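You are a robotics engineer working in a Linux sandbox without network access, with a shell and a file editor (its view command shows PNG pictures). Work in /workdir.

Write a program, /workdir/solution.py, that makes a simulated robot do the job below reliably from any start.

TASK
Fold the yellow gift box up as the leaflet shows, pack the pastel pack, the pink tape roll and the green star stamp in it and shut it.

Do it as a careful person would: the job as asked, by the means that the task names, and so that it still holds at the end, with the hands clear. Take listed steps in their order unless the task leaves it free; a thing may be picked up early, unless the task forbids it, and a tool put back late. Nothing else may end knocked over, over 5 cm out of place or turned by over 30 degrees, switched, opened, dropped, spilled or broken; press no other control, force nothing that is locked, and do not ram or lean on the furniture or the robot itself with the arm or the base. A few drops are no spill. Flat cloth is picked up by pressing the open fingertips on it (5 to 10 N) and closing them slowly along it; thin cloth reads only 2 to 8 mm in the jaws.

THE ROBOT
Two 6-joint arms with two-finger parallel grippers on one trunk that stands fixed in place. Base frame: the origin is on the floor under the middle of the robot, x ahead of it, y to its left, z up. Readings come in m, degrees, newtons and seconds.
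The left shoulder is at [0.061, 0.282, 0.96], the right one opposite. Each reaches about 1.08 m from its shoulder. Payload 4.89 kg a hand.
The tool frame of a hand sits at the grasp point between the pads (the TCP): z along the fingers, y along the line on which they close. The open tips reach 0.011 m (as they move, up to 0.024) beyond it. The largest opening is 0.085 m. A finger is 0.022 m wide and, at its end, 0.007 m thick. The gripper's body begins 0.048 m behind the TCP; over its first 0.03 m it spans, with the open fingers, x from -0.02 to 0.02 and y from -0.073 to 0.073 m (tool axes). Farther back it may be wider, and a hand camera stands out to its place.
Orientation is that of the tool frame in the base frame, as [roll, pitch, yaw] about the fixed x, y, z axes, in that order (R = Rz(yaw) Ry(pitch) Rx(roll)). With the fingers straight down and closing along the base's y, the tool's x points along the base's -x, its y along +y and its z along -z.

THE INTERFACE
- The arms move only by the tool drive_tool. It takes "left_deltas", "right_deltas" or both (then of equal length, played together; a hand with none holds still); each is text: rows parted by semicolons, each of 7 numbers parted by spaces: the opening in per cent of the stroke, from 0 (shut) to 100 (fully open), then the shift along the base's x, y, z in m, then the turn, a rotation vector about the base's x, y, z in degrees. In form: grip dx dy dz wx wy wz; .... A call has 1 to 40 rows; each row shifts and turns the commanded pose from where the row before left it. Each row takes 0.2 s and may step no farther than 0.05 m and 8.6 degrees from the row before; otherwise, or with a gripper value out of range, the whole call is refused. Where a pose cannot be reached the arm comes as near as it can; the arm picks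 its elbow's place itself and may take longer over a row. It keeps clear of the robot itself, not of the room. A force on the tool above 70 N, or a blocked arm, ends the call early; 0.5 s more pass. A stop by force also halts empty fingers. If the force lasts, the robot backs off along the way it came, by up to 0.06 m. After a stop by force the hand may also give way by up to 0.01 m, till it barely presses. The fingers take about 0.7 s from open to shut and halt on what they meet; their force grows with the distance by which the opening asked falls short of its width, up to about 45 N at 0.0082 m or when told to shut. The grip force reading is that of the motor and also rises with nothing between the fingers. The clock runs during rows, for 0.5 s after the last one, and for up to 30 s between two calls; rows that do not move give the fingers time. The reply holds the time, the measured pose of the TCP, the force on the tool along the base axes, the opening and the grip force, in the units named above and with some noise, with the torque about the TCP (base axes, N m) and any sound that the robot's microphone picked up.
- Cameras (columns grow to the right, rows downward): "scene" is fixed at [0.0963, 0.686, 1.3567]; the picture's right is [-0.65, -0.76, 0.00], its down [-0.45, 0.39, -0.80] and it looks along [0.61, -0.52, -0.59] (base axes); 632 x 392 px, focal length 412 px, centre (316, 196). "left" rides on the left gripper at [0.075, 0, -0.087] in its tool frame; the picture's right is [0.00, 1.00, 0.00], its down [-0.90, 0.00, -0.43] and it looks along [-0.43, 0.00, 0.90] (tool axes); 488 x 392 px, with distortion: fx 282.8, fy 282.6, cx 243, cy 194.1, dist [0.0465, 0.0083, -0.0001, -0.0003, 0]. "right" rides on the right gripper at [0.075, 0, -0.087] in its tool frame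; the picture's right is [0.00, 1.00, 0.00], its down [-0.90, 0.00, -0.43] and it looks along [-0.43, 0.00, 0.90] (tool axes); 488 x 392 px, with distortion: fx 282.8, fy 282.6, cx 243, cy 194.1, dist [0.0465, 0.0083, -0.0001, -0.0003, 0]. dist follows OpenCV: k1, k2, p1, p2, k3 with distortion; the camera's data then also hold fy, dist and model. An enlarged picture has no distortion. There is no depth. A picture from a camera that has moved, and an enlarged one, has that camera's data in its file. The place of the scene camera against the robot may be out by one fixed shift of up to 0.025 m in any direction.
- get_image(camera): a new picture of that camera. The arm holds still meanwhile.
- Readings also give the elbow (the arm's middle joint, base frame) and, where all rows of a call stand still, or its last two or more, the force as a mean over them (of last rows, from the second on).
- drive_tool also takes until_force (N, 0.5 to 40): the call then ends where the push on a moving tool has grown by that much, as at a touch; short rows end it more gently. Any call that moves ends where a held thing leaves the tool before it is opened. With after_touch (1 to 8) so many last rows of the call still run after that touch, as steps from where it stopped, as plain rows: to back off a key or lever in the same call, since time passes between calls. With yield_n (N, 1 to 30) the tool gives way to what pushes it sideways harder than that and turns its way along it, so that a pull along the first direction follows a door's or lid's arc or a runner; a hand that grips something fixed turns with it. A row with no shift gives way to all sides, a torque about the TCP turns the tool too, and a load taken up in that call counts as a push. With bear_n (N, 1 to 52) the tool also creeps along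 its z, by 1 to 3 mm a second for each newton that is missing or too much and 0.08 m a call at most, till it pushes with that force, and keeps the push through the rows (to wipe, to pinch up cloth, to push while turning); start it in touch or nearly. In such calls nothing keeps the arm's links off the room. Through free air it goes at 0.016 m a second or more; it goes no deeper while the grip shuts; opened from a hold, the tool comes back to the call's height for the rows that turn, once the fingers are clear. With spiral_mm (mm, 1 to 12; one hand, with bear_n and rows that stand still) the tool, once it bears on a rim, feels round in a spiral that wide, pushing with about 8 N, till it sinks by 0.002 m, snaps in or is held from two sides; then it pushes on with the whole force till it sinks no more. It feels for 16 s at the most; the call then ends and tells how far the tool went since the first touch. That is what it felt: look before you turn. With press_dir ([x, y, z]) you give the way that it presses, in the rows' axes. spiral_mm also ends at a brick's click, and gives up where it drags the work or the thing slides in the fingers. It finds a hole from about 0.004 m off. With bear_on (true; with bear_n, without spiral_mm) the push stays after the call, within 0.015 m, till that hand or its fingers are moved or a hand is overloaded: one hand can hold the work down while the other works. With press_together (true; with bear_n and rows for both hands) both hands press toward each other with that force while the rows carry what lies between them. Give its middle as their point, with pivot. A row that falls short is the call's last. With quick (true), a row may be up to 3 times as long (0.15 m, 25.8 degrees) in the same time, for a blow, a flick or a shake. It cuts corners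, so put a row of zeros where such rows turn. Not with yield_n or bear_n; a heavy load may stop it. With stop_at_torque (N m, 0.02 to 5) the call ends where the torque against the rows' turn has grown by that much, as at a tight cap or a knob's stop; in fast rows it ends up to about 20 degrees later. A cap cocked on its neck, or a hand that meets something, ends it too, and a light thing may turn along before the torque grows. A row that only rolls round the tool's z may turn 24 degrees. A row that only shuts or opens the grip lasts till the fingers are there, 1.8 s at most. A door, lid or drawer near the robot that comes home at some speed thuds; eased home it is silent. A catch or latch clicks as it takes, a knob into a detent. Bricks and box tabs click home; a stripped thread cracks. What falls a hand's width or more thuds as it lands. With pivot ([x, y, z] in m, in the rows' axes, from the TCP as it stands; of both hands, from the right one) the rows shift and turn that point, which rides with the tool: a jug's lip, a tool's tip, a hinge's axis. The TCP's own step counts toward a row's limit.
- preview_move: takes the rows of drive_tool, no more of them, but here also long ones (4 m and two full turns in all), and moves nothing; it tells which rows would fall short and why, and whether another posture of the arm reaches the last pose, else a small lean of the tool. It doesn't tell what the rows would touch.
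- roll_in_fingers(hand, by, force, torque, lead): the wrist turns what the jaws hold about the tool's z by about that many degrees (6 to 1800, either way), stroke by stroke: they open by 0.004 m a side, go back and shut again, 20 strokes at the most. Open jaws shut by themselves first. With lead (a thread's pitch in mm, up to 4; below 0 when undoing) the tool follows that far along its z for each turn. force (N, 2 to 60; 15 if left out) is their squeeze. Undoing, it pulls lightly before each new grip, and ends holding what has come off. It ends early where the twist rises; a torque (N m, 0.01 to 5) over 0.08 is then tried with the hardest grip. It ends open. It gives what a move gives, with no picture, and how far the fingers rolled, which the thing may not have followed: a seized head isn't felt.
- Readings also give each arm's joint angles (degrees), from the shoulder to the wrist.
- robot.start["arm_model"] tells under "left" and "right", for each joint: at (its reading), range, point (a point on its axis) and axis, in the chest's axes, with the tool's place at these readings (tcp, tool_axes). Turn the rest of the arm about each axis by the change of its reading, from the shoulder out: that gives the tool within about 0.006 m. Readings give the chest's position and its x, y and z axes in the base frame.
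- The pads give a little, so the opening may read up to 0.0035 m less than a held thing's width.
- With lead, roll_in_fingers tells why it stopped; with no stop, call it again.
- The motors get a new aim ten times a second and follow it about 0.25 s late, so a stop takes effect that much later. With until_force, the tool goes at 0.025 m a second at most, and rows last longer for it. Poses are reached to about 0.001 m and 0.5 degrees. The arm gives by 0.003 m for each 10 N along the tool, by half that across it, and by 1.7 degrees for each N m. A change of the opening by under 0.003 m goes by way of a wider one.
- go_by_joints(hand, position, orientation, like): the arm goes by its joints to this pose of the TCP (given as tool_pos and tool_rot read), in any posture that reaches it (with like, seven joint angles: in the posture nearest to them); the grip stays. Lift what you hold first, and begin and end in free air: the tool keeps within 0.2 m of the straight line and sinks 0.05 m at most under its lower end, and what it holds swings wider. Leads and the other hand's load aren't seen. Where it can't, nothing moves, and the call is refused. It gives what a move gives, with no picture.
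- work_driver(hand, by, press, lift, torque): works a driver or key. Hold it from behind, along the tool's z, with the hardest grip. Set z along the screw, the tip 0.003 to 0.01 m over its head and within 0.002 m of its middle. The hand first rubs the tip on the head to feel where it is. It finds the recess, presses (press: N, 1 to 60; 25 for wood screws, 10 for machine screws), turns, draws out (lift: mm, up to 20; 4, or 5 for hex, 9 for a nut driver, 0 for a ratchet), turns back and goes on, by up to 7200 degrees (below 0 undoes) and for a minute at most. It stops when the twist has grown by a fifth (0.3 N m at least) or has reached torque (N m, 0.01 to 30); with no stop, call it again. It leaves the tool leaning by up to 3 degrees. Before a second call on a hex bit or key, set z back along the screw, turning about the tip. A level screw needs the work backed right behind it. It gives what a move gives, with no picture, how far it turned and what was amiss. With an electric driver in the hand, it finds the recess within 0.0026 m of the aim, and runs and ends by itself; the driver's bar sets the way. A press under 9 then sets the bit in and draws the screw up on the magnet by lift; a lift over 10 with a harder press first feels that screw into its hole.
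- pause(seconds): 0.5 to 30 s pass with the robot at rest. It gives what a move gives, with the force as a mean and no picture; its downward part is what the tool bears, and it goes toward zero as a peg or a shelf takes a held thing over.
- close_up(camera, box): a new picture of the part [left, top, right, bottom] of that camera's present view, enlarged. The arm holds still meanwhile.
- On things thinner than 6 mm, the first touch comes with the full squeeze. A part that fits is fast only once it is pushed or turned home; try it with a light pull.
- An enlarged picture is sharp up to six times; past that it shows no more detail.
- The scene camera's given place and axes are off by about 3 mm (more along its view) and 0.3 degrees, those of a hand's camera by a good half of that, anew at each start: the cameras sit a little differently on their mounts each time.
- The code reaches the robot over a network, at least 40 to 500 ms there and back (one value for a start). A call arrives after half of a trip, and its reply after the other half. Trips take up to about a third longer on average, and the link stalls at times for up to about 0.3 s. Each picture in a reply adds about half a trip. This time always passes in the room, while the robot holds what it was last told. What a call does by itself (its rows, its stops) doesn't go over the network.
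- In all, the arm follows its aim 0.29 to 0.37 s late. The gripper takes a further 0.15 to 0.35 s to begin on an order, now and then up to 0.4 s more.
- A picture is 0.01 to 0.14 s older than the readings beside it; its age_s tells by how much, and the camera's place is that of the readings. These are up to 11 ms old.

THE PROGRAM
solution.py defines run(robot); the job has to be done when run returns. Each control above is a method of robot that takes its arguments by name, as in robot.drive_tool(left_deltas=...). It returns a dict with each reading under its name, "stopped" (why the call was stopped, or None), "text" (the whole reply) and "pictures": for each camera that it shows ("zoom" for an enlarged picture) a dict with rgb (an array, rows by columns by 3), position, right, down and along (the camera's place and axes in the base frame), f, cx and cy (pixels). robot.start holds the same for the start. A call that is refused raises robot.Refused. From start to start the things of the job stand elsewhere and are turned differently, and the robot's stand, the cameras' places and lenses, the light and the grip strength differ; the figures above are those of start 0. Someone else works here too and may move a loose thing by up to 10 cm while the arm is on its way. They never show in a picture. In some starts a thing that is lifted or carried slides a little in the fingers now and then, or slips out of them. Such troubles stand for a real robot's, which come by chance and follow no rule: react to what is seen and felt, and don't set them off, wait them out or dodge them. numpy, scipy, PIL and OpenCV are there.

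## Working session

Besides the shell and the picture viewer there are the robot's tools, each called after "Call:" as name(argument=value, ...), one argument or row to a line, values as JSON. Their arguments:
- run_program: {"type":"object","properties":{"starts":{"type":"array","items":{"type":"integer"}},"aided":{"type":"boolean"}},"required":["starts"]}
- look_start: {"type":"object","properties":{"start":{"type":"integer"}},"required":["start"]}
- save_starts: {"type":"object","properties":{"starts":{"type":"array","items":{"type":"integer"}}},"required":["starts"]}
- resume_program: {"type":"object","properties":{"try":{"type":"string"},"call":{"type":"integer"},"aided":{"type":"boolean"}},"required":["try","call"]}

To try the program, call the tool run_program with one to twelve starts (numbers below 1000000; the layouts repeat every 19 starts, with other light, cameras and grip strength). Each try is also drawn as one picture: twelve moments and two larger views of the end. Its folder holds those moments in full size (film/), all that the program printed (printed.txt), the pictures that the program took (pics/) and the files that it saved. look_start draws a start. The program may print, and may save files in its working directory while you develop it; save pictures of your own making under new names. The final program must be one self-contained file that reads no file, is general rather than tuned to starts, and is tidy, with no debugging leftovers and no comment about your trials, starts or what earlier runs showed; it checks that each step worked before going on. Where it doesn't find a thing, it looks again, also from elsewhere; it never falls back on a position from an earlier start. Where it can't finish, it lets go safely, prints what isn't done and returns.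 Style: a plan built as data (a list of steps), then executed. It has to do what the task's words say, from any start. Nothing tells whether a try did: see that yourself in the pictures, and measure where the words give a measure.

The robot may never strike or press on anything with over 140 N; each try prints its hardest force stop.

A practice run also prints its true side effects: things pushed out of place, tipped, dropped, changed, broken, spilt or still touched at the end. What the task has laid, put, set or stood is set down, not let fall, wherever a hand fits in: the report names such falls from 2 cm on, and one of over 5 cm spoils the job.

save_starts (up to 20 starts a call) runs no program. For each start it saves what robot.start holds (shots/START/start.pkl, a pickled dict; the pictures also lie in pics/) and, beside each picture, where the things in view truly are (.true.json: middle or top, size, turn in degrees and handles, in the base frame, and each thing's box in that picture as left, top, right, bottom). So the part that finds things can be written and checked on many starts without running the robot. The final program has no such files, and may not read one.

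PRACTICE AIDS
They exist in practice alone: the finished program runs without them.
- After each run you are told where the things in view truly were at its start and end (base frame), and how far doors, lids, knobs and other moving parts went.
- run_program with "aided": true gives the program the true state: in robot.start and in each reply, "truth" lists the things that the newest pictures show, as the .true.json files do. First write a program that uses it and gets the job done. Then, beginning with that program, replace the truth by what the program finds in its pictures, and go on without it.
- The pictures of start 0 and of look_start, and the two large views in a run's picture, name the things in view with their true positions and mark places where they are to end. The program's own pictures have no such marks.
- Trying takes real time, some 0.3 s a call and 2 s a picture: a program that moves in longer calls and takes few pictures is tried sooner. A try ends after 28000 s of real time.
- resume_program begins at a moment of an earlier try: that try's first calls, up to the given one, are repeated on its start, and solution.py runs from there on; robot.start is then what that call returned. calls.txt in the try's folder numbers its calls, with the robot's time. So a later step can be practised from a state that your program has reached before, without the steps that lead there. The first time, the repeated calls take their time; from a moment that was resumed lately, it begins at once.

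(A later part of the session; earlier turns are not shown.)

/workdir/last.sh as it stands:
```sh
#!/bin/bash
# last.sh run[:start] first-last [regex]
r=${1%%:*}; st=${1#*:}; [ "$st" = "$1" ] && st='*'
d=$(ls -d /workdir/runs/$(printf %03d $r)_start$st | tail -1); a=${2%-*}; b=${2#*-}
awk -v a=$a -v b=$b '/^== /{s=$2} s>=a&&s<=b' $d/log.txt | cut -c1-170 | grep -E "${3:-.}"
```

Call:
run_program(
  starts=[1,3,8,12,7,9,16,17],
  aided=true,
)

```text
start 1: the program ran to its end; ended at 754 s after 263 calls; force stops 0; side effects: none; picture: runs/046_start1/film.png
truly, at the start (base frame, m): yellow gift box middle [0.802, 0.263, 0.741], turned -6.0 degrees; pastel pack middle [0.804, -0.106, 0.754], turned -30.0 degrees; yellow gift box inside top [0.803, 0.265, 0.743], turned -6.0 degrees; pink tape roll middle [0.767, -0.191, 0.754], turned -36.0 degrees; green star stamp middle [0.7, -0.219, 0.755], turned -48.0 degrees; yellow gift box left front ear middle [0.664, 0.154, 0.741], turned to -0.0 degrees (shut 90.0, open 0.0); wooden board middle [0.766, -0.159, 0.745], turned -36.0 degrees; yellow gift box left side middle [0.676, 0.276, 0.741], turned to 0.0 degrees (shut 90.0, open 0.0); yellow gift box left back ear middle [0.688, 0.397, 0.741], turned to 0.0 degrees (shut 90.0, open 0.0); yellow face cloth middle [0.741, -0.42, 0.755]; yellow gift box front wall middle [0.79, 0.141, 0.741], turned to -0.0 degrees (shut 90.0, open 0.0); yellow gift box wall top middle [0.787, 0.113, 0.741], turned to -0.0 degrees (shut 90.0, open 0.0); yellow gift box inner wall middle [0.784, 0.084, 0.741], turned to 0.0 degrees (shut 90.0, open 0.0); yellow gift box back wall middle [0.815, 0.385, 0.741], turned to -0.0 degrees (shut 90.0, open 0.0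); yellow gift box left lid wing middle [0.71, 0.516, 0.741], turned to 0.0 degrees (shut 90.0, open 0.0)
truly, at the end (base frame, m): yellow gift box middle [0.708, 0.19, 0.741], turned 14.0 degrees; pastel pack middle [0.708, 0.236, 0.751], turned -76.0 degrees; yellow gift box lid middle [0.706, 0.196, 0.793], turned to 92.1 degrees (shut 90.0, open 0.0); yellow gift box back wall middle [0.684, 0.284, 0.767], turned to 87.7 degrees (shut 90.0, open 0.0); yellow gift box left lid wing middle [0.615, 0.17, 0.773], turned to 94.5 degrees (shut 90.0, open 0.0); yellow gift box right lid wing middle [0.798, 0.216, 0.773], turned to 100.0 degrees (shut 90.0, open 0.0); yellow gift box wall top middle [0.731, 0.099, 0.792], turned to 90.8 degrees (shut 90.0, open 0.0); yellow gift box left back ear middle [0.614, 0.262, 0.767], turned to 90.5 degrees (shut 90.0, open 0.0); yellow gift box right back ear middle [0.756, 0.297, 0.767], turned to 91.2 degrees (shut 90.0, open 0.0); yellow gift box left side middle [0.609, 0.165, 0.767], turned to 89.5 degrees (shut 90.0, open 0.0); yellow gift box lid flap middle [0.729, 0.107, 0.772], turned to 87.6 degrees (shut 90.0, open 0.0); yellow gift box right side middle [0.807, 0.215, 0.767], turned to 89.6 degrees (shut 90.0, open 0.0); yellow gift box inner wall middle [0.73, 0.103, 0.767], turned to 88.4 degrees (shut 90.0, open 0.0); yellow gift box front wall middle [0.732, 0.096, 0.767], turned to 89.4 degrees (shut 90.0, open 0.0); wooden board middle [0.766, -0.159, 0.745], turned -36.0 degrees; leaflet middle [1.066, 0.288, 0.873], turned -99.0 degrees
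truly, parts that move: yellow gift box left front ear turns from 90 (shut) to 0 (open) degrees: -0 at the start, -48.7 to 153.8 on the way, 89.6 at the end; yellow gift box left side turns from 90 (shut) to 0 (open) degrees: 0 at the start, 0 to 151.9 on the way, 89.5 at the end; yellow gift box left back ear turns from 90 (shut) to 0 (open) degrees: 0 at the start, -48.7 to 155.9 on the way, 90.5 at the end; yellow gift box front wall turns from 90 (shut) to 0 (open) degrees: -0 at the start, -0.1 to 90.6 on the way, 89.4 at the end; yellow gift box wall top turns from 90 (shut) to 0 (open) degrees: -0 at the start, -0 to 97.9 on the way, 90.8 at the end; yellow gift box inner wall turns from 90 (shut) to 0 (open) degrees: 0 at the start, 0 to 107.2 on the way, 88.4 at the end; yellow gift box back wall turns from 90 (shut) to 0 (open) degrees: -0 at the start, -0.6 to 90.6 on the way, 87.7 at the end; yellow gift box left lid wing turns from 90 (shut) to 0 (open) degrees: 0 at the start, 0 to 161.9 on the way, 94.5 at the end
SUMMARY t754 rt1336 ["'fold far wing in': far wing stands at 66 degrees", "'shut lid': tuck flap caught on front wall"]

start 3: the program ran to its end; ended at 672 s after 237 calls; force stops 0; side effects: none; picture: runs/046_start3/film.png
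truly, at the start (base frame, m): yellow gift box middle [0.801, 0.128, 0.741], turned -10.0 degrees; pastel pack middle [0.732, -0.259, 0.754], turned 30.0 degrees; yellow gift box inside top [0.801, 0.129, 0.743], turned -10.0 degrees; pink tape roll middle [0.787, -0.333, 0.754], turned 24.0 degrees; green star stamp middle [0.777, -0.406, 0.755], turned 12.0 degrees; yellow gift box left side middle [0.676, 0.151, 0.741], turned to 0.0 degrees (shut 90.0, open 0.0); yellow gift box left front ear middle [0.654, 0.03, 0.741], turned to -0.0 degrees (shut 90.0, open 0.0); yellow gift box left back ear middle [0.698, 0.27, 0.741], turned to 0.0 degrees (shut 90.0, open 0.0); yellow gift box front wall middle [0.778, 0.007, 0.741], turned to -0.0 degrees (shut 90.0, open 0.0); yellow gift box wall top middle [0.773, -0.021, 0.741], turned to -0.0 degrees (shut 90.0, open 0.0); wooden board middle [0.758, -0.318, 0.745], turned 24.0 degrees; yellow gift box inner wall middle [0.768, -0.049, 0.741], turned to 0.0 degrees (shut 90.0, open 0.0); yellow gift box back wall middle [0.823, 0.248, 0.741], turned to -0.0 degrees (shut 90.0, open 0.0); yellow gift box left lid wing middle [0.73, 0.388, 0.741], turned to 0.0 degrees (shut 90.0, open 0.0); yellow gift box right side middle [0.926, 0.104, 0.741], turned to 0.0 degrees (shut 90.0, open 0.0); yellow gift box right front ear middle [0.903, -0.016, 0.741], turned to -0.0 degrees (shut 90.0, open 0.0)
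truly, at the end (base frame, m): yellow gift box middle [0.718, 0.179, 0.741], turned 13.0 degrees; yellow gift box lid middle [0.716, 0.186, 0.793], turned to 92.0 degrees (shut 90.0, open 0.0); yellow gift box back wall middle [0.696, 0.274, 0.767], turned to 87.7 degrees (shut 90.0, open 0.0); yellow gift box right lid wing middle [0.808, 0.203, 0.773], turned to 100.3 degrees (shut 90.0, open 0.0); yellow gift box left lid wing middle [0.622, 0.16, 0.773], turned to 88.3 degrees (shut 90.0, open 0.0); yellow gift box right back ear middle [0.768, 0.286, 0.767], turned to 91.1 degrees (shut 90.0, open 0.0); yellow gift box wall top middle [0.739, 0.088, 0.792], turned to 91.2 degrees (shut 90.0, open 0.0); yellow gift box left back ear middle [0.626, 0.253, 0.767], turned to 90.1 degrees (shut 90.0, open 0.0); yellow gift box right side middle [0.817, 0.202, 0.767], turned to 89.6 degrees (shut 90.0, open 0.0); yellow gift box lid flap middle [0.737, 0.096, 0.773], turned to 87.7 degrees (shut 90.0, open 0.0); yellow gift box left side middle [0.619, 0.156, 0.767], turned to 89.8 degrees (shut 90.0, open 0.0); yellow gift box inner wall middle [0.738, 0.092, 0.767], turned to 88.0 degrees (shut 90.0, open 0.0); yellow gift box front wall middle [0.74, 0.085, 0.767], turned to 89.4 degrees (shut 90.0, open 0.0); leaflet middle [1.086, 0.156, 0.873], turned -90.0 degrees; wooden board middle [0.758, -0.318, 0.745], turned 24.0 degrees
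truly, parts that move: yellow gift box left side turns from 90 (shut) to 0 (open) degrees: 0 at the start, 0 to 151.7 on the way, 89.8 at the end; yellow gift box left front ear turns from 90 (shut) to 0 (open) degrees: -0 at the start, -47.8 to 150.8 on the way, 89.6 at the end; yellow gift box left back ear turns from 90 (shut) to 0 (open) degrees: 0 at the start, -47.8 to 155.7 on the way, 90.1 at the end; yellow gift box front wall turns from 90 (shut) to 0 (open) degrees: -0 at the start, -0.1 to 90.5 on the way, 89.4 at the end; yellow gift box wall top turns from 90 (shut) to 0 (open) degrees: -0 at the start, -0 to 96.9 on the way, 91.2 at the end; yellow gift box inner wall turns from 90 (shut) to 0 (open) degrees: 0 at the start, 0 to 109.4 on the way, 88 at the end; yellow gift box back wall turns from 90 (shut) to 0 (open) degrees: -0 at the start, -0.2 to 90.6 on the way, 87.7 at the end; yellow gift box left lid wing turns from 90 (shut) to 0 (open) degrees: 0 at the start, 0 to 157.4 on the way, 88.3 at the end
SUMMARY t671 rt1200 ["'shut lid': tuck flap caught on front wall"]

start 8: the program ran to its end; ended at 738 s after 294 calls; force stops 1, the hardest at 76 N; side effects: none; picture: runs/046_start8/film.png
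truly, at the start (base frame, m): yellow gift box middle [0.782, 0.051, 0.741], turned -19.0 degrees; pastel pack middle [0.873, -0.301, 0.754], turned -77.0 degrees; yellow gift box inside top [0.782, 0.053, 0.743], turned -19.0 degrees; pink tape roll middle [0.786, -0.332, 0.754], turned -83.0 degrees; green star stamp middle [0.719, -0.302, 0.755], turned -95.0 degrees; yellow gift box left side middle [0.662, 0.093, 0.741], turned to 0.0 degrees (shut 90.0, open 0.0); yellow gift box left back ear middle [0.702, 0.208, 0.741], turned to 0.0 degrees (shut 90.0, open 0.0); yellow gift box left front ear middle [0.621, -0.022, 0.741], turned to -0.0 degrees (shut 90.0, open 0.0); yellow gift box left lid wing middle [0.751, 0.319, 0.741], turned to 0.0 degrees (shut 90.0, open 0.0); yellow gift box back wall middle [0.822, 0.167, 0.741], turned to -0.0 degrees (shut 90.0, open 0.0); yellow gift box front wall middle [0.741, -0.064, 0.741], turned to -0.0 degrees (shut 90.0, open 0.0); yellow gift box lid middle [0.861, 0.277, 0.741], turned to 0.0 degrees (shut 90.0, open 0.0); yellow gift box wall top middle [0.732, -0.091, 0.741], turned to -0.0 degrees (shut 90.0, open 0.0); yellow gift box inner wall middle [0.722, -0.118, 0.741], turned to 0.0 degrees (shut 90.0, open 0.0); yellow gift box right side middle [0.902, 0.009, 0.741], turned to 0.0 degrees (shut 90.0, open 0.0); yellow gift box right back ear middle [0.942, 0.124, 0.741], turned to 0.0 degrees (shut 90.0, open 0.0)
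truly, at the end (base frame, m): yellow gift box middle [0.714, 0.182, 0.741], turned 14.0 degrees; pastel pack middle [0.713, 0.228, 0.751], turned -77.0 degrees; yellow gift box inside top [0.713, 0.184, 0.743], turned 14.0 degrees; pink tape roll middle [0.678, 0.15, 0.751], turned -68.0 degrees; green star stamp middle [0.734, 0.164, 0.752], turned -77.0 degrees; yellow gift box wall top middle [0.736, 0.091, 0.793], turned to 90.4 degrees (shut 90.0, open 0.0); yellow gift box front wall middle [0.737, 0.088, 0.767], turned to 89.4 degrees (shut 90.0, open 0.0); yellow gift box inner wall middle [0.735, 0.095, 0.767], turned to 88.8 degrees (shut 90.0, open 0.0); yellow gift box lid flap middle [0.689, 0.285, 0.967], turned to 76.5 degrees (shut 90.0, open 0.0); yellow gift box left side middle [0.615, 0.158, 0.767], turned to 89.9 degrees (shut 90.0, open 0.0); yellow gift box left lid wing middle [0.596, 0.265, 0.874], turned to 94.8 degrees (shut 90.0, open 0.0); yellow gift box lid middle [0.684, 0.307, 0.871], turned to 42.6 degrees (shut 90.0, open 0.0); yellow gift box right side middle [0.813, 0.206, 0.767], turned to 89.3 degrees (shut 90.0, open 0.0); yellow gift box left back ear middle [0.621, 0.255, 0.767], turned to 90.6 degrees (shut 90.0, open 0.0); yellow gift box right lid wing middle [0.78, 0.31, 0.874], turned to 97.0 degrees (shut 90.0, open 0.0); yellow gift box back wall middle [0.687, 0.292, 0.761], turned to 48.4 degrees (shut 90.0, open 0.0)
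truly, parts that move: yellow gift box left side turns from 90 (shut) to 0 (open) degrees: 0 at the start, 0 to 154.1 on the way, 89.9 at the end; yellow gift box left back ear turns from 90 (shut) to 0 (open) degrees: 0 at the start, -56.5 to 161.3 on the way, 90.6 at the end; yellow gift box left front ear turns from 90 (shut) to 0 (open) degrees: -0 at the start, -56.6 to 153.1 on the way, 89.6 at the end; yellow gift box left lid wing turns from 90 (shut) to 0 (open) degrees: 0 at the start, 0 to 163 on the way, 94.8 at the end; yellow gift box back wall turns from 90 (shut) to 0 (open) degrees: -0 at the start, -0.3 to 90.5 on the way, 48.4 at the end; yellow gift box front wall turns from 90 (shut) to 0 (open) degrees: -0 at the start, -0.1 to 90.6 on the way, 89.4 at the end; yellow gift box lid turns from 90 (shut) to 0 (open) degrees: 0 at the start, -1.4 to 76.2 on the way, 42.6 at the end; yellow gift box wall top turns from 90 (shut) to 0 (open) degrees: -0 at the start, -0 to 97.9 on the way, 90.4 at the end
SUMMARY t738 rt1354 ["'roll inner wall over': a hand fell short of its pose", "'raise front wall': stopped in row 14 (left hand): force on tool passed ", "'shut lid': tuck flap caught on front wall", "'shut lid': a wing caught on a side wall", "'shut lid': box is not to be seen", 'GAVE UP']

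start 12: the program ran to its end; ended at 590 s after 214 calls; force stops 0; side effects: none; picture: runs/046_start12/film.png
truly, at the start (base frame, m): yellow gift box middle [0.691, 0.284, 0.741], turned 6.0 degrees; pastel pack middle [0.602, -0.055, 0.754], turned 108.0 degrees; yellow gift box inside top [0.691, 0.286, 0.743], turned 6.0 degrees; pink tape roll middle [0.685, -0.016, 0.754], turned 102.0 degrees; green star stamp middle [0.755, -0.04, 0.755], turned 90.0 degrees; wooden board middle [0.665, -0.041, 0.745], turned 102.0 degrees; yellow gift box left back ear middle [0.552, 0.392, 0.741], turned to 0.0 degrees (shut 90.0, open 0.0); yellow gift box left side middle [0.564, 0.271, 0.741], turned to 0.0 degrees (shut 90.0, open 0.0); yellow gift box left front ear middle [0.577, 0.149, 0.741], turned to -0.0 degrees (shut 90.0, open 0.0); yellow gift box inner wall middle [0.709, 0.105, 0.741], turned to 0.0 degrees (shut 90.0, open 0.0); yellow face cloth middle [0.691, -0.37, 0.755]; yellow gift box wall top middle [0.706, 0.133, 0.741], turned to -0.0 degrees (shut 90.0, open 0.0); yellow gift box left lid wing middle [0.55, 0.513, 0.741], turned to 0.0 degrees (shut 90.0, open 0.0); yellow gift box back wall middle [0.679, 0.405, 0.741], turned to -0.0 degrees (shut 90.0, open 0.0); yellow gift box front wall middle [0.703, 0.162, 0.741], turned to -0.0 degrees (shut 90.0, open 0.0); yellow gift box lid middle [0.667, 0.522, 0.741], turned to 0.0 degrees (shut 90.0, open 0.0)
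truly, at the end (base frame, m): yellow gift box middle [0.644, 0.213, 0.741], turned 12.0 degrees; pink tape roll middle [0.611, 0.182, 0.751], turned 85.0 degrees; yellow gift box lid middle [0.643, 0.22, 0.793], turned to 91.9 degrees (shut 90.0, open 0.0); yellow gift box back wall middle [0.624, 0.309, 0.767], turned to 87.6 degrees (shut 90.0, open 0.0); yellow gift box right lid wing middle [0.735, 0.237, 0.773], turned to 99.8 degrees (shut 90.0, open 0.0); yellow gift box wall top middle [0.664, 0.122, 0.793], turned to 89.1 degrees (shut 90.0, open 0.0); yellow gift box left lid wing middle [0.548, 0.196, 0.773], turned to 88.8 degrees (shut 90.0, open 0.0); yellow gift box lid flap middle [0.662, 0.13, 0.773], turned to 87.7 degrees (shut 90.0, open 0.0); yellow gift box right back ear middle [0.696, 0.32, 0.767], turned to 90.1 degrees (shut 90.0, open 0.0); yellow gift box left back ear middle [0.553, 0.289, 0.767], turned to 90.5 degrees (shut 90.0, open 0.0); yellow gift box right side middle [0.744, 0.235, 0.767], turned to 89.6 degrees (shut 90.0, open 0.0); yellow gift box left side middle [0.545, 0.192, 0.767], turned to 89.8 degrees (shut 90.0, open 0.0); yellow gift box inner wall middle [0.663, 0.126, 0.768], turned to 90.1 degrees (shut 90.0, open 0.0); yellow gift box front wall middle [0.665, 0.119, 0.767], turned to 89.4 degrees (shut 90.0, open 0.0); wooden board middle [0.665, -0.041, 0.745], turned 102.0 degrees; leaflet middle [1.012, 0.345, 0.873], turned -96.0 degrees
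truly, parts that move: yellow gift box left back ear turns from 90 (shut) to 0 (open) degrees: 0 at the start, -50.6 to 156.2 on the way, 90.5 at the end; yellow gift box left side turns from 90 (shut) to 0 (open) degrees: 0 at the start, 0 to 152.4 on the way, 89.8 at the end; yellow gift box left front ear turns from 90 (shut) to 0 (open) degrees: -0 at the start, -50.7 to 151.7 on the way, 89.6 at the end; yellow gift box inner wall turns from 90 (shut) to 0 (open) degrees: 0 at the start, 0 to 109.7 on the way, 90.1 at the end; yellow gift box wall top turns from 90 (shut) to 0 (open) degrees: -0 at the start, -0 to 97.4 on the way, 89.1 at the end; yellow gift box left lid wing turns from 90 (shut) to 0 (open) degrees: 0 at the start, -0.1 to 172 on the way, 88.8 at the end; yellow gift box back wall turns from 90 (shut) to 0 (open) degrees: -0 at the start, -0.3 to 90.6 on the way, 87.6 at the end; yellow gift box front wall turns from 90 (shut) to 0 (open) degrees: -0 at the start, -0.1 to 90.5 on the way, 89.4 at the end
SUMMARY t590 rt1023 []

start 7: the program ran to its end; ended at 657 s after 239 calls; force stops 0; side effects: none; picture: runs/046_start7/film.png
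truly, at the start (base frame, m): yellow gift box middle [0.807, 0.219, 0.741], turned 17.0 degrees; pastel pack middle [0.723, -0.112, 0.754], turned 8.0 degrees; yellow gift box inside top [0.806, 0.221, 0.743], turned 17.0 degrees; pink tape roll middle [0.746, -0.201, 0.754], turned 2.0 degrees; green star stamp middle [0.71, -0.265, 0.755], turned -10.0 degrees; yellow gift box left back ear middle [0.649, 0.298, 0.741], turned to 0.0 degrees (shut 90.0, open 0.0); yellow gift box left side middle [0.685, 0.182, 0.741], turned to 0.0 degrees (shut 90.0, open 0.0); yellow gift box back wall middle [0.77, 0.336, 0.741], turned to -0.0 degrees (shut 90.0, open 0.0); yellow gift box left lid wing middle [0.623, 0.416, 0.741], turned to 0.0 degrees (shut 90.0, open 0.0); wooden board middle [0.725, -0.177, 0.745], turned 2.0 degrees; yellow gift box lid middle [0.736, 0.448, 0.741], turned to 0.0 degrees (shut 90.0, open 0.0); yellow gift box left front ear middle [0.722, 0.065, 0.741], turned to -0.0 degrees (shut 90.0, open 0.0); yellow gift box front wall middle [0.843, 0.102, 0.741], turned to -0.0 degrees (shut 90.0, open 0.0); yellow gift box right back ear middle [0.892, 0.373, 0.741], turned to 0.0 degrees (shut 90.0, open 0.0); yellow gift box right side middle [0.928, 0.257, 0.741], turned to 0.0 degrees (shut 90.0, open 0.0); yellow gift box wall top middle [0.851, 0.075, 0.741], turned to -0.0 degrees (shut 90.0, open 0.0)
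truly, at the end (base frame, m): yellow gift box middle [0.714, 0.176, 0.741], turned 10.0 degrees; pastel pack middle [0.718, 0.223, 0.751], turned -82.0 degrees; yellow gift box lid middle [0.713, 0.183, 0.793], turned to 91.8 degrees (shut 90.0, open 0.0); yellow gift box back wall middle [0.698, 0.272, 0.767], turned to 87.7 degrees (shut 90.0, open 0.0); yellow gift box left lid wing middle [0.621, 0.163, 0.773], turned to 97.7 degrees (shut 90.0, open 0.0); yellow gift box right lid wing middle [0.808, 0.195, 0.773], turned to 95.1 degrees (shut 90.0, open 0.0); yellow gift box wall top middle [0.73, 0.083, 0.793], turned to 89.9 degrees (shut 90.0, open 0.0); yellow gift box left back ear middle [0.627, 0.255, 0.767], turned to 91.6 degrees (shut 90.0, open 0.0); yellow gift box right back ear middle [0.771, 0.28, 0.767], turned to 90.3 degrees (shut 90.0, open 0.0); yellow gift box left side middle [0.614, 0.159, 0.767], turned to 90.2 degrees (shut 90.0, open 0.0); yellow gift box lid flap middle [0.728, 0.092, 0.773], turned to 87.8 degrees (shut 90.0, open 0.0); yellow gift box right side middle [0.815, 0.193, 0.767], turned to 89.5 degrees (shut 90.0, open 0.0); yellow gift box inner wall middle [0.729, 0.087, 0.767], turned to 89.3 degrees (shut 90.0, open 0.0); yellow gift box front wall middle [0.73, 0.08, 0.767], turned to 89.4 degrees (shut 90.0, open 0.0); wooden board middle [0.725, -0.177, 0.745], turned 2.0 degrees; leaflet middle [1.114, 0.176, 0.873], turned -84.0 degrees
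truly, parts that move: yellow gift box left back ear turns from 90 (shut) to 0 (open) degrees: 0 at the start, -61.2 to 162.4 on the way, 91.6 at the end; yellow gift box left side turns from 90 (shut) to 0 (open) degrees: 0 at the start, 0 to 155.6 on the way, 90.2 at the end; yellow gift box back wall turns from 90 (shut) to 0 (open) degrees: -0 at the start, -2.6 to 90.6 on the way, 87.7 at the end; yellow gift box left lid wing turns from 90 (shut) to 0 (open) degrees: 0 at the start, -0.3 to 166.1 on the way, 97.7 at the end; yellow gift box lid turns from 90 (shut) to 0 (open) degrees: 0 at the start, -1.3 to 91.8 on the way, 91.8 at the end; yellow gift box left front ear turns from 90 (shut) to 0 (open) degrees: -0 at the start, -61.2 to 152.4 on the way, 89.6 at the end; yellow gift box front wall turns from 90 (shut) to 0 (open) degrees: -0 at the start, -0.1 to 90.5 on the way, 89.4 at the end; yellow gift box right back ear turns from 90 (shut) to 0 (open) degrees: 0 at the start, -46.9 to 158 on the way, 90.3 at the end
SUMMARY t656 rt1208 ["'fold near wing in': near wing stands at 75 degrees"]

start 9: the program ran to its end; ended at 709 s after 276 calls; force stops 1, the hardest at 81 N; side effects: none; picture: runs/046_start9/film.png
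truly, at the start (base frame, m): yellow gift box middle [0.691, 0.272, 0.741], turned 26.0 degrees; pastel pack middle [0.708, -0.095, 0.754], turned 108.0 degrees; yellow gift box inside top [0.69, 0.273, 0.743], turned 26.0 degrees; pink tape roll middle [0.792, -0.057, 0.754], turned 102.0 degrees; green star stamp middle [0.862, -0.081, 0.755], turned 90.0 degrees; yellow gift box left side middle [0.577, 0.216, 0.741], turned to 0.0 degrees (shut 90.0, open 0.0); yellow gift box left back ear middle [0.523, 0.325, 0.741], turned to 0.0 degrees (shut 90.0, open 0.0); yellow gift box back wall middle [0.637, 0.382, 0.741], turned to -0.0 degrees (shut 90.0, open 0.0); wooden board middle [0.772, -0.082, 0.745], turned 102.0 degrees; yellow gift box left front ear middle [0.631, 0.106, 0.741], turned to -0.0 degrees (shut 90.0, open 0.0); yellow gift box front wall middle [0.745, 0.162, 0.741], turned to -0.0 degrees (shut 90.0, open 0.0); yellow face cloth middle [0.691, -0.42, 0.755]; yellow gift box left lid wing middle [0.479, 0.438, 0.741], turned to 0.0 degrees (shut 90.0, open 0.0); yellow gift box lid middle [0.585, 0.486, 0.741], turned to -0.0 degrees (shut 90.0, open 0.0); yellow gift box wall top middle [0.758, 0.136, 0.741], turned to -0.0 degrees (shut 90.0, open 0.0); yellow gift box right side middle [0.805, 0.328, 0.741], turned to 0.0 degrees (shut 90.0, open 0.0)
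truly, at the end (base frame, m): yellow gift box middle [0.639, 0.2, 0.741], turned 15.0 degrees; pastel pack middle [0.637, 0.248, 0.751], turned 104.0 degrees; yellow gift box lid middle [0.638, 0.205, 0.789], turned to 92.5 degrees (shut 90.0, open 0.0); yellow gift box back wall middle [0.614, 0.293, 0.767], turned to 89.6 degrees (shut 90.0, open 0.0); yellow gift box right lid wing middle [0.729, 0.227, 0.769], turned to 99.1 degrees (shut 90.0, open 0.0); yellow gift box wall top middle [0.664, 0.109, 0.793], turned to 88.2 degrees (shut 90.0, open 0.0); yellow gift box left lid wing middle [0.546, 0.177, 0.769], turned to 93.2 degrees (shut 90.0, open 0.0); yellow gift box right back ear middle [0.685, 0.309, 0.767], turned to 89.6 degrees (shut 90.0, open 0.0); yellow gift box left back ear middle [0.544, 0.27, 0.767], turned to 90.5 degrees (shut 90.0, open 0.0); yellow gift box right side middle [0.737, 0.227, 0.767], turned to 89.5 degrees (shut 90.0, open 0.0); yellow gift box left side middle [0.541, 0.173, 0.767], turned to 89.6 degrees (shut 90.0, open 0.0); yellow gift box lid flap middle [0.662, 0.117, 0.765], turned to 87.7 degrees (shut 90.0, open 0.0); yellow gift box inner wall middle [0.663, 0.113, 0.768], turned to 91.0 degrees (shut 90.0, open 0.0); yellow gift box front wall middle [0.665, 0.106, 0.767], turned to 89.4 degrees (shut 90.0, open 0.0); wooden board middle [0.772, -0.082, 0.745], turned 102.0 degrees; leaflet middle [1.006, 0.33, 0.873], turned -84.0 degrees
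truly, parts that move: yellow gift box left side turns from 90 (shut) to 0 (open) degrees: 0 at the start, 0 to 152.9 on the way, 89.6 at the end; yellow gift box left back ear turns from 90 (shut) to 0 (open) degrees: 0 at the start, -52.3 to 157.5 on the way, 90.5 at the end; yellow gift box back wall turns from 90 (shut) to 0 (open) degrees: -0 at the start, -0.3 to 90.5 on the way, 89.6 at the end; yellow gift box left front ear turns from 90 (shut) to 0 (open) degrees: -0 at the start, -52.4 to 155.7 on the way, 89.6 at the end; yellow gift box front wall turns from 90 (shut) to 0 (open) degrees: -0 at the start, -0.1 to 90.6 on the way, 89.4 at the end; yellow gift box left lid wing turns from 90 (shut) to 0 (open) degrees: 0 at the start, -0.4 to 160.2 on the way, 93.2 at the end; yellow gift box lid turns from 90 (shut) to 0 (open) degrees: -0 at the start, -1.4 to 92.5 on the way, 92.5 at the end; yellow gift box wall top turns from 90 (shut) to 0 (open) degrees: -0 at the start, -0 to 97.5 on the way, 88.2 at the end
SUMMARY t709 rt1263 ["'roll inner wall over': a hand fell short of its pose", "'raise front wall': stopped in row 13 (left hand): force on tool passed ", "'fold far wing in': far wing stands at 67 degrees"]

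start 16: the program ran to its end; ended at 691 s after 274 calls; force stops 0; side effects: gift box lid is still touched; picture: runs/046_start16/film.png
truly, at the start (base frame, m): yellow gift box middle [0.834, 0.148, 0.741], turned 10.0 degrees; pastel pack middle [0.875, -0.132, 0.754], turned -77.0 degrees; yellow gift box inside top [0.833, 0.149, 0.743], turned 10.0 degrees; pink tape roll middle [0.789, -0.163, 0.754], turned -83.0 degrees; green star stamp middle [0.721, -0.133, 0.755], turned -95.0 degrees; yellow face cloth middle [0.791, -0.47, 0.755]; yellow gift box left back ear middle [0.688, 0.246, 0.741], turned to 0.0 degrees (shut 90.0, open 0.0); yellow gift box left lid wing middle [0.676, 0.367, 0.741], turned to 0.0 degrees (shut 90.0, open 0.0); yellow gift box left side middle [0.708, 0.126, 0.741], turned to 0.0 degrees (shut 90.0, open 0.0); yellow gift box back wall middle [0.813, 0.268, 0.741], turned to -0.0 degrees (shut 90.0, open 0.0); blue face cloth middle [0.754, -0.645, 0.755]; yellow gift box lid middle [0.792, 0.383, 0.741], turned to 0.0 degrees (shut 90.0, open 0.0); wooden board middle [0.811, -0.14, 0.745], turned -83.0 degrees; yellow gift box left front ear middle [0.729, 0.005, 0.741], turned to -0.0 degrees (shut 90.0, open 0.0); yellow gift box lid flap middle [0.773, 0.494, 0.741], turned to 0.0 degrees (shut 90.0, open 0.0); red sock middle [1.017, -0.381, 0.744]
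truly, at the end (base frame, m): yellow gift box middle [0.712, 0.174, 0.741], turned 10.0 degrees; pastel pack middle [0.714, 0.221, 0.751], turned -81.0 degrees; yellow gift box inside top [0.711, 0.176, 0.743], turned 10.0 degrees; pink tape roll middle [0.675, 0.146, 0.751], turned -88.0 degrees; green star stamp middle [0.73, 0.154, 0.752], turned -80.0 degrees; yellow gift box lid middle [0.693, 0.284, 0.872], turned to 48.5 degrees (shut 90.0, open 0.0); yellow gift box lid flap middle [0.699, 0.247, 0.962], turned to 77.6 degrees (shut 90.0, open 0.0); yellow gift box right lid wing middle [0.79, 0.28, 0.872], turned to 97.2 degrees (shut 90.0, open 0.0); yellow gift box left lid wing middle [0.604, 0.249, 0.872], turned to 98.2 degrees (shut 90.0, open 0.0); yellow gift box back wall middle [0.693, 0.285, 0.762], turned to 51.9 degrees (shut 90.0, open 0.0); yellow gift box right back ear middle [0.768, 0.278, 0.767], turned to 90.5 degrees (shut 90.0, open 0.0); yellow gift box left back ear middle [0.624, 0.253, 0.767], turned to 92.3 degrees (shut 90.0, open 0.0); yellow gift box wall top middle [0.727, 0.082, 0.793], turned to 89.5 degrees (shut 90.0, open 0.0); yellow gift box right side middle [0.812, 0.191, 0.767], turned to 89.7 degrees (shut 90.0, open 0.0); yellow gift box left side middle [0.612, 0.157, 0.767], turned to 89.9 degrees (shut 90.0, open 0.0); yellow gift box front wall middle [0.728, 0.079, 0.767], turned to 89.4 degrees (shut 90.0, open 0.0)
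truly, parts that move: yellow gift box left back ear turns from 90 (shut) to 0 (open) degrees: 0 at the start, -57.4 to 159.6 on the way, 92.3 at the end; yellow gift box left lid wing turns from 90 (shut) to 0 (open) degrees: 0 at the start, -0.5 to 167.3 on the way, 98.2 at the end; yellow gift box left side turns from 90 (shut) to 0 (open) degrees: 0 at the start, 0 to 154.4 on the way, 89.9 at the end; yellow gift box back wall turns from 90 (shut) to 0 (open) degrees: -0 at the start, -0.1 to 90.6 on the way, 51.9 at the end; yellow gift box lid turns from 90 (shut) to 0 (open) degrees: 0 at the start, -1.3 to 80.3 on the way, 48.5 at the end; yellow gift box left front ear turns from 90 (shut) to 0 (open) degrees: -0 at the start, -57.4 to 155.1 on the way, 89.6 at the end; yellow gift box lid flap turns from 90 (shut) to 0 (open) degrees: 0 at the start, -3.8 to 134.3 on the way, 77.6 at the end; yellow gift box right back ear turns from 90 (shut) to 0 (open) degrees: 0 at the start, -48.9 to 156.6 on the way, 90.5 at the end
SUMMARY t690 rt1275 ["'fold near wing in': near wing stands at 58 degrees", "'shut lid': tuck flap caught on front wall", "'shut lid': a wing caught on a side wall", "'shut lid': a wing caught on a side wall", 'GAVE UP']

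start 17: the program ran to its end; ended at 600 s after 215 calls; force stops 0; side effects: none; picture: runs/046_start17/film.png
truly, at the start (base frame, m): yellow gift box middle [0.755, 0.103, 0.741], turned 2.0 degrees; pastel pack middle [0.809, -0.175, 0.754], turned 17.0 degrees; yellow gift box inside top [0.755, 0.104, 0.743], turned 2.0 degrees; pink tape roll middle [0.845, -0.26, 0.754], turned 11.0 degrees; green star stamp middle [0.82, -0.329, 0.755], turned -1.0 degrees; yellow gift box left back ear middle [0.625, 0.221, 0.741], turned to 0.0 degrees (shut 90.0, open 0.0); yellow gift box left lid wing middle [0.631, 0.342, 0.741], turned to 0.0 degrees (shut 90.0, open 0.0); yellow gift box back wall middle [0.752, 0.225, 0.741], turned to -0.0 degrees (shut 90.0, open 0.0); yellow gift box left side middle [0.628, 0.099, 0.741], turned to 0.0 degrees (shut 90.0, open 0.0); yellow gift box lid middle [0.749, 0.342, 0.741], turned to 0.0 degrees (shut 90.0, open 0.0); yellow face cloth middle [0.741, -0.52, 0.755]; yellow gift box lid flap middle [0.746, 0.454, 0.741], turned to 0.0 degrees (shut 90.0, open 0.0); yellow gift box right back ear middle [0.879, 0.228, 0.741], turned to 0.0 degrees (shut 90.0, open 0.0); yellow gift box right lid wing middle [0.865, 0.348, 0.741], turned to 0.0 degrees (shut 90.0, open 0.0); yellow gift box left front ear middle [0.631, -0.023, 0.741], turned to -0.0 degrees (shut 90.0, open 0.0); yellow gift box right side middle [0.882, 0.106, 0.741], turned to 0.0 degrees (shut 90.0, open 0.0)
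truly, at the end (base frame, m): yellow gift box middle [0.712, 0.181, 0.741], turned 13.0 degrees; pastel pack middle [0.712, 0.227, 0.751], turned -77.0 degrees; yellow gift box lid middle [0.71, 0.188, 0.792], turned to 92.5 degrees (shut 90.0, open 0.0); yellow gift box back wall middle [0.689, 0.276, 0.767], turned to 87.6 degrees (shut 90.0, open 0.0); yellow gift box right lid wing middle [0.804, 0.207, 0.772], turned to 92.1 degrees (shut 90.0, open 0.0); yellow gift box left lid wing middle [0.618, 0.163, 0.772], turned to 93.6 degrees (shut 90.0, open 0.0); yellow gift box wall top middle [0.733, 0.09, 0.793], turned to 88.6 degrees (shut 90.0, open 0.0); yellow gift box right back ear middle [0.761, 0.288, 0.767], turned to 90.1 degrees (shut 90.0, open 0.0); yellow gift box right side middle [0.811, 0.204, 0.767], turned to 89.5 degrees (shut 90.0, open 0.0); yellow gift box left back ear middle [0.619, 0.255, 0.767], turned to 89.9 degrees (shut 90.0, open 0.0); yellow gift box lid flap middle [0.731, 0.098, 0.771], turned to 87.2 degrees (shut 90.0, open 0.0); yellow gift box left side middle [0.613, 0.158, 0.767], turned to 89.9 degrees (shut 90.0, open 0.0); yellow gift box inner wall middle [0.732, 0.094, 0.768], turned to 90.6 degrees (shut 90.0, open 0.0); yellow gift box front wall middle [0.734, 0.087, 0.767], turned to 89.4 degrees (shut 90.0, open 0.0); leaflet middle [1.068, 0.126, 0.873], turned -91.0 degrees; wooden board middle [0.821, -0.239, 0.745], turned 11.0 degrees
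truly, parts that move: yellow gift box left back ear turns from 90 (shut) to 0 (open) degrees: 0 at the start, -55.1 to 157.3 on the way, 89.9 at the end; yellow gift box left lid wing turns from 90 (shut) to 0 (open) degrees: 0 at the start, -0.1 to 159.6 on the way, 93.6 at the end; yellow gift box back wall turns from 90 (shut) to 0 (open) degrees: -0 at the start, -0.1 to 90.6 on the way, 87.6 at the end; yellow gift box left side turns from 90 (shut) to 0 (open) degrees: 0 at the start, 0 to 153.7 on the way, 89.9 at the end; yellow gift box lid turns from 90 (shut) to 0 (open) degrees: 0 at the start, -1.4 to 92.5 on the way, 92.5 at the end; yellow gift box lid flap turns from 90 (shut) to 0 (open) degrees: 0 at the start, -6.3 to 134.1 on the way, 87.2 at the end; yellow gift box right back ear turns from 90 (shut) to 0 (open) degrees: 0 at the start, -39.4 to 159.4 on the way, 90.1 at the end; yellow gift box right lid wing turns from 90 (shut) to 0 (open) degrees: 0 at the start, 0 to 156.8 on the way, 92.1 at the end
SUMMARY t599 rt1043 []
```

```bash
cd /workdir; mkdir -p bak/046 && cp -r src dev.py bak/046/
for s in 1 3 8 16 12 17 7 9; do echo "-- $s"; ./last.sh 46:$s 19-19 | awk '/Trouble/{exit} /^#/' | head -9 | grep -E "l\[|r\[" | sed -E 's/ w0\.[0-9]//; s/^#[0-9]+ t[0-9]+ //' | tr '\n' ';' | cut -c1-330; ./last.sh 46:$s 19-19 | grep -m1 look | cut -c20-100; done
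```

```text
-- 1
r[0.8 -94.1 52] F[-5 -2 17];l[-0.4 17.1 83.9] F[-1 3 3];r[2 -95.1 53.2] F[-3 -3 22];l[0.2 13.1 73.9] F[0 0 -0] TOUCH;r[2.9 -94.9 53.3] F[2 -0 22];
57/0.85 #227 err[0.4 -3.8 0.1] -0.3 | nwg=96 fwg=102
-- 3
r[-0.1 -94.5 51.8] F[-1 -2 18];l[0.3 15.6 84.4] F[0 1 1];r[0.3 -95.5 53.3] F[-4 -3 23];l[0.4 12.8 73.8] F[1 1 0] TOUCH;r[1.2 -94.5 53.1] F[-3 -3 21];
50/0.84 150/0.83 #201 err[1.5 -3.4 0.2] -0.2 | nwg=88 fwg=101
-- 8
r[0.1 -94.3 51.6] F[-5 -2 18];l[0.2 15.5 84.5] F[1 1 1];r[1.4 -95.5 53.4] F[-7 -5 22];l[0.5 13 75.9] F[-1 3 4] TOUCH;r[2 -94.9 53.4] F[-1 -2 22];
44/0.83 143/0.82 #244 err[0.3 -4.6 -0.1] +0.4 | nwg=95 fwg=97
-- 16
r[0.2 -93.4 53.9] F[-2 -2 19];l[-0.4 18.2 85.1] F[-0 7 5];r[0.6 -94 53.5] F[-5 -5 21];l[-0.3 12.5 72] F[-1 0 1] TOUCH;r[1.8 -95 53.4] F[1 -1 22];
49/0.88 #227 err[-0.6 -0.5 0] +0.4 | nwg=98 fwg=97
-- 12
r[-0.1 -93.4 53.1] F[-5 -1 21];l[0.7 16 85.2] F[-1 5 6];r[0.5 -94.8 53.5] F[-2 -4 22];l[0.1 10.6 66.4] F[-1 3 6];l[0.6 9 53.4] F[-4 -1 15];
55/0.88 #200 err[1 -2.5 -0] +0.2 | nwg=89 fwg=100
-- 17
r[0.4 -92.7 52.8] F[-5 -2 20];l[0.5 87.8 117.2] F[-1 2 1];l[0.1 18.4 84.8] F[1 6 5];r[1.2 -94.5 53.6] F[-4 -5 23];l[0.2 11.7 65.2] F[-1 1 3];l[0.4 11 53.4] F[-3 1 15];
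49/0.83 150/0.83 #201 err[0.7 -4.3 -0.1] +0.0 | nwg=94 fwg=92
-- 7
r[0.3 -94.4 52.3] F[-4 -2 20];l[-1.5 17.4 84.2] F[-0 2 2];r[0.8 -95.7 53.6] F[-2 -4 22];l[-1 11.8 66.1] F[-0 2 2];l[-0.2 10.3 53.5] F[-3 0 15];
44/0.85 #225 err[-0.8 -1.9 -0.2] -0.7 | fwg=95
-- 9
r[-0.4 -93.2 53.3] F[-5 -2 20];l[0.1 16.7 85.4] F[-1 5 5];r[0.4 -94.9 53.5] F[-3 -5 23];l[0 11.5 66.2] F[-1 3 5];l[0.2 9.6 53.4] F[-2 0 16];
36/0.76 134/0.75 #262 err[-0 -2.5 -0] +0.7 | nwg=93 fwg=99
```

```bash
cd /workdir && ./last.sh 46:8 10-10 | head -8| cut -c1-260; ./last.sh 46:8 9-9 | tail -n +10 | head -6 | cut -c1-150; ./last.sh 46:9 10-10 | head -8| cut -c1-170; grep "fell\|out of reach" runs/046_start9/log.txt | cut -c1-300; ./last.sh 46:16 13-13 | head -16;  ./last.sh 46:1 14-14 | head -12
```

```text
== 10 roll the inner wall over #92 t247
#93 t249 l[-3.4 65.4 3.2] F[-1 -5 38] w0.0
#94 t255 r[13 -74.7 81.5] F[0 -3 -1] w85.0
#95 t261 r[12.1 -80.6 18.5] F[1 2 4] w32.3
#96 t264 r[12.3 -86.1 18.5] F[-1 -10 7] w16.6
#97 t266 r[11.3 -88.6 18.6] F[2 15 -1] w13.4
#98 t268 r[11.2 -90.7 18.5] F[-3 -1 3] w10.7
#99 t270 r[11.8 -92.4 18.1] F[-3 -7 6] w15.2 heard: click, click
> look r moved0.4 157/0.89 #110 err[0.5 -1.4 -0.1] +0.4 | ffe=90
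#111 t292 l[-3 60.3 4.3] F[-1 0 6] w0.0 stopped in row 14 (left hand): the force on the tool passed its limit at 76 N (the readings are from after the
Trouble in 'raise the front wall': stopped in row 14 (left hand): the force on the tool passed its limit at 76 N (the readings are from after the stop
> look r moved1.6 120/0.74 111/0.69 171/0.87 163/0.86 #119 err[-0.1 -1.9 -0.1] +0.1 fw~84 wt~54 | fw=90 wt=81
== 9 raise the front wall #119 t302
> look r moved0.7 173/0.84 176/0.86 #121 err[0 -2.2 -0.1] -0.1 |
== 10 roll the inner wall over #91 t243
#92 t245 l[-1.3 61.1 3.3] F[-2 -4 38] w0.0
#93 t250 r[9.2 -75 80.5] F[2 -3 0] w85.0
#94 t257 r[8.7 -82.7 16.6] F[1 0 4] w33.1
#95 t259 r[9.3 -86.3 16.8] F[-2 -6 4] w20.2
#96 t261 r[8.5 -90 17.2] F[5 9 0] w14.0
#97 t263 r[8.5 -92.4 17.4] F[-2 -4 6] w11.3
#98 t265 r[9.1 -93.9 16.9] F[-3 -11 9] w15.4 heard: click, click
#99 t267 r[8.9 -92.2 17.6] F[-0 -1 -1] w29.9 right hand out of reach, approached as far as the arm can: row 1 (row 1: the arm can't take that pose from this posture; short by 0.0 m and 4.0 degrees)
Trouble in 'roll the inner wall over': a hand fell short of its pose
SUMMARY t709 rt1263 ["'roll inner wall over': a hand fell short of its pose", "'raise front wall': stopped in row 13 (left hand): force on tool passed ", "'fold far wing in': far wing stands at 67 degrees"]
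== 13 fold the near wing in #118 t323
> look l moved0.1 130/0.96 #120 err[-1 2.4 0] -0.5 |
#121 t332 r[-5.3 -18.9 2.9] F[1 2 22] w0.0
#122 t334 r[-5.3 -18.9 2.7] F[-6 -1 37] w0.0
#123 t335 r[-5.3 -18.9 2.8] F[-3 -2 39] w0.0
#125 t342 l[-123.7 255.8 118.7] F[1 -0 0] w2.7
#126 t343 l[-123.7 255.8 118.7] F[1 -1 -0] w2.7
#127 t349 l[-107.8 241 137.9] F[-2 2 1] w2.7
#129 t356 l[-93 251.9 121] F[-8 2 2] w36.1
#130 t357 l[-91.6 250.6 120.3] F[-4 2 1] w11.4
#131 t359 l[-91.5 250.7 120] F[-3 1 1] w9.2
#133 t365 l[-93.1 250 119.7] F[-6 -1 -2] w36.7
> look l moved9.9 108/0.78 124/0.91 #136 err[-1.5 2.1 0] -0.5 nwg~58 | bw=37 lf=-2
Trouble in 'fold the near wing in': the near wing stands at 58 degrees
#140 t378 r[-4.9 -18.5 2.8] F[4 -1 38] w0.0
> look l moved12.3 116/0.81 121/0.91 120/0.90 #144 err[-2.1 1.7 0] -0.5 nwg~59 | bw=34
== 14 fold the far wing in #135 t402
#137 t409 l[124.7 256.7 119.1] F[-1 -1 -0] w2.7
#138 t410 l[124.7 256.8 119] F[-0 -1 0] w2.7
#139 t416 l[106.1 241.4 138.8] F[-0 1 2] w2.7
#141 t423 l[92.4 252.6 121.9] F[5 3 3] w36.1
#142 t425 l[92.1 251.8 121] F[5 3 2] w8.6
#144 t433 l[92.6 251.9 121.3] F[4 -2 -2] w36.0
> look l moved10.1 86/0.60 91/0.64 130/0.91 #147 err[0.9 1.9 0.1] -0.4 fwg~66 | bw=37 lf=-7
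Trouble in 'fold the far wing in': the far wing stands at 66 degrees
#151 t446 r[-6.8 -18.7 2.9] F[-4 -0 41] w0.0
> look l moved9.8 110/0.79 92/0.64 132/0.91 #155 err[-0.2 0.2 0.1] +0.3 fwg~62 | fwg=64
== 14 fold the far wing in #155 t452
```

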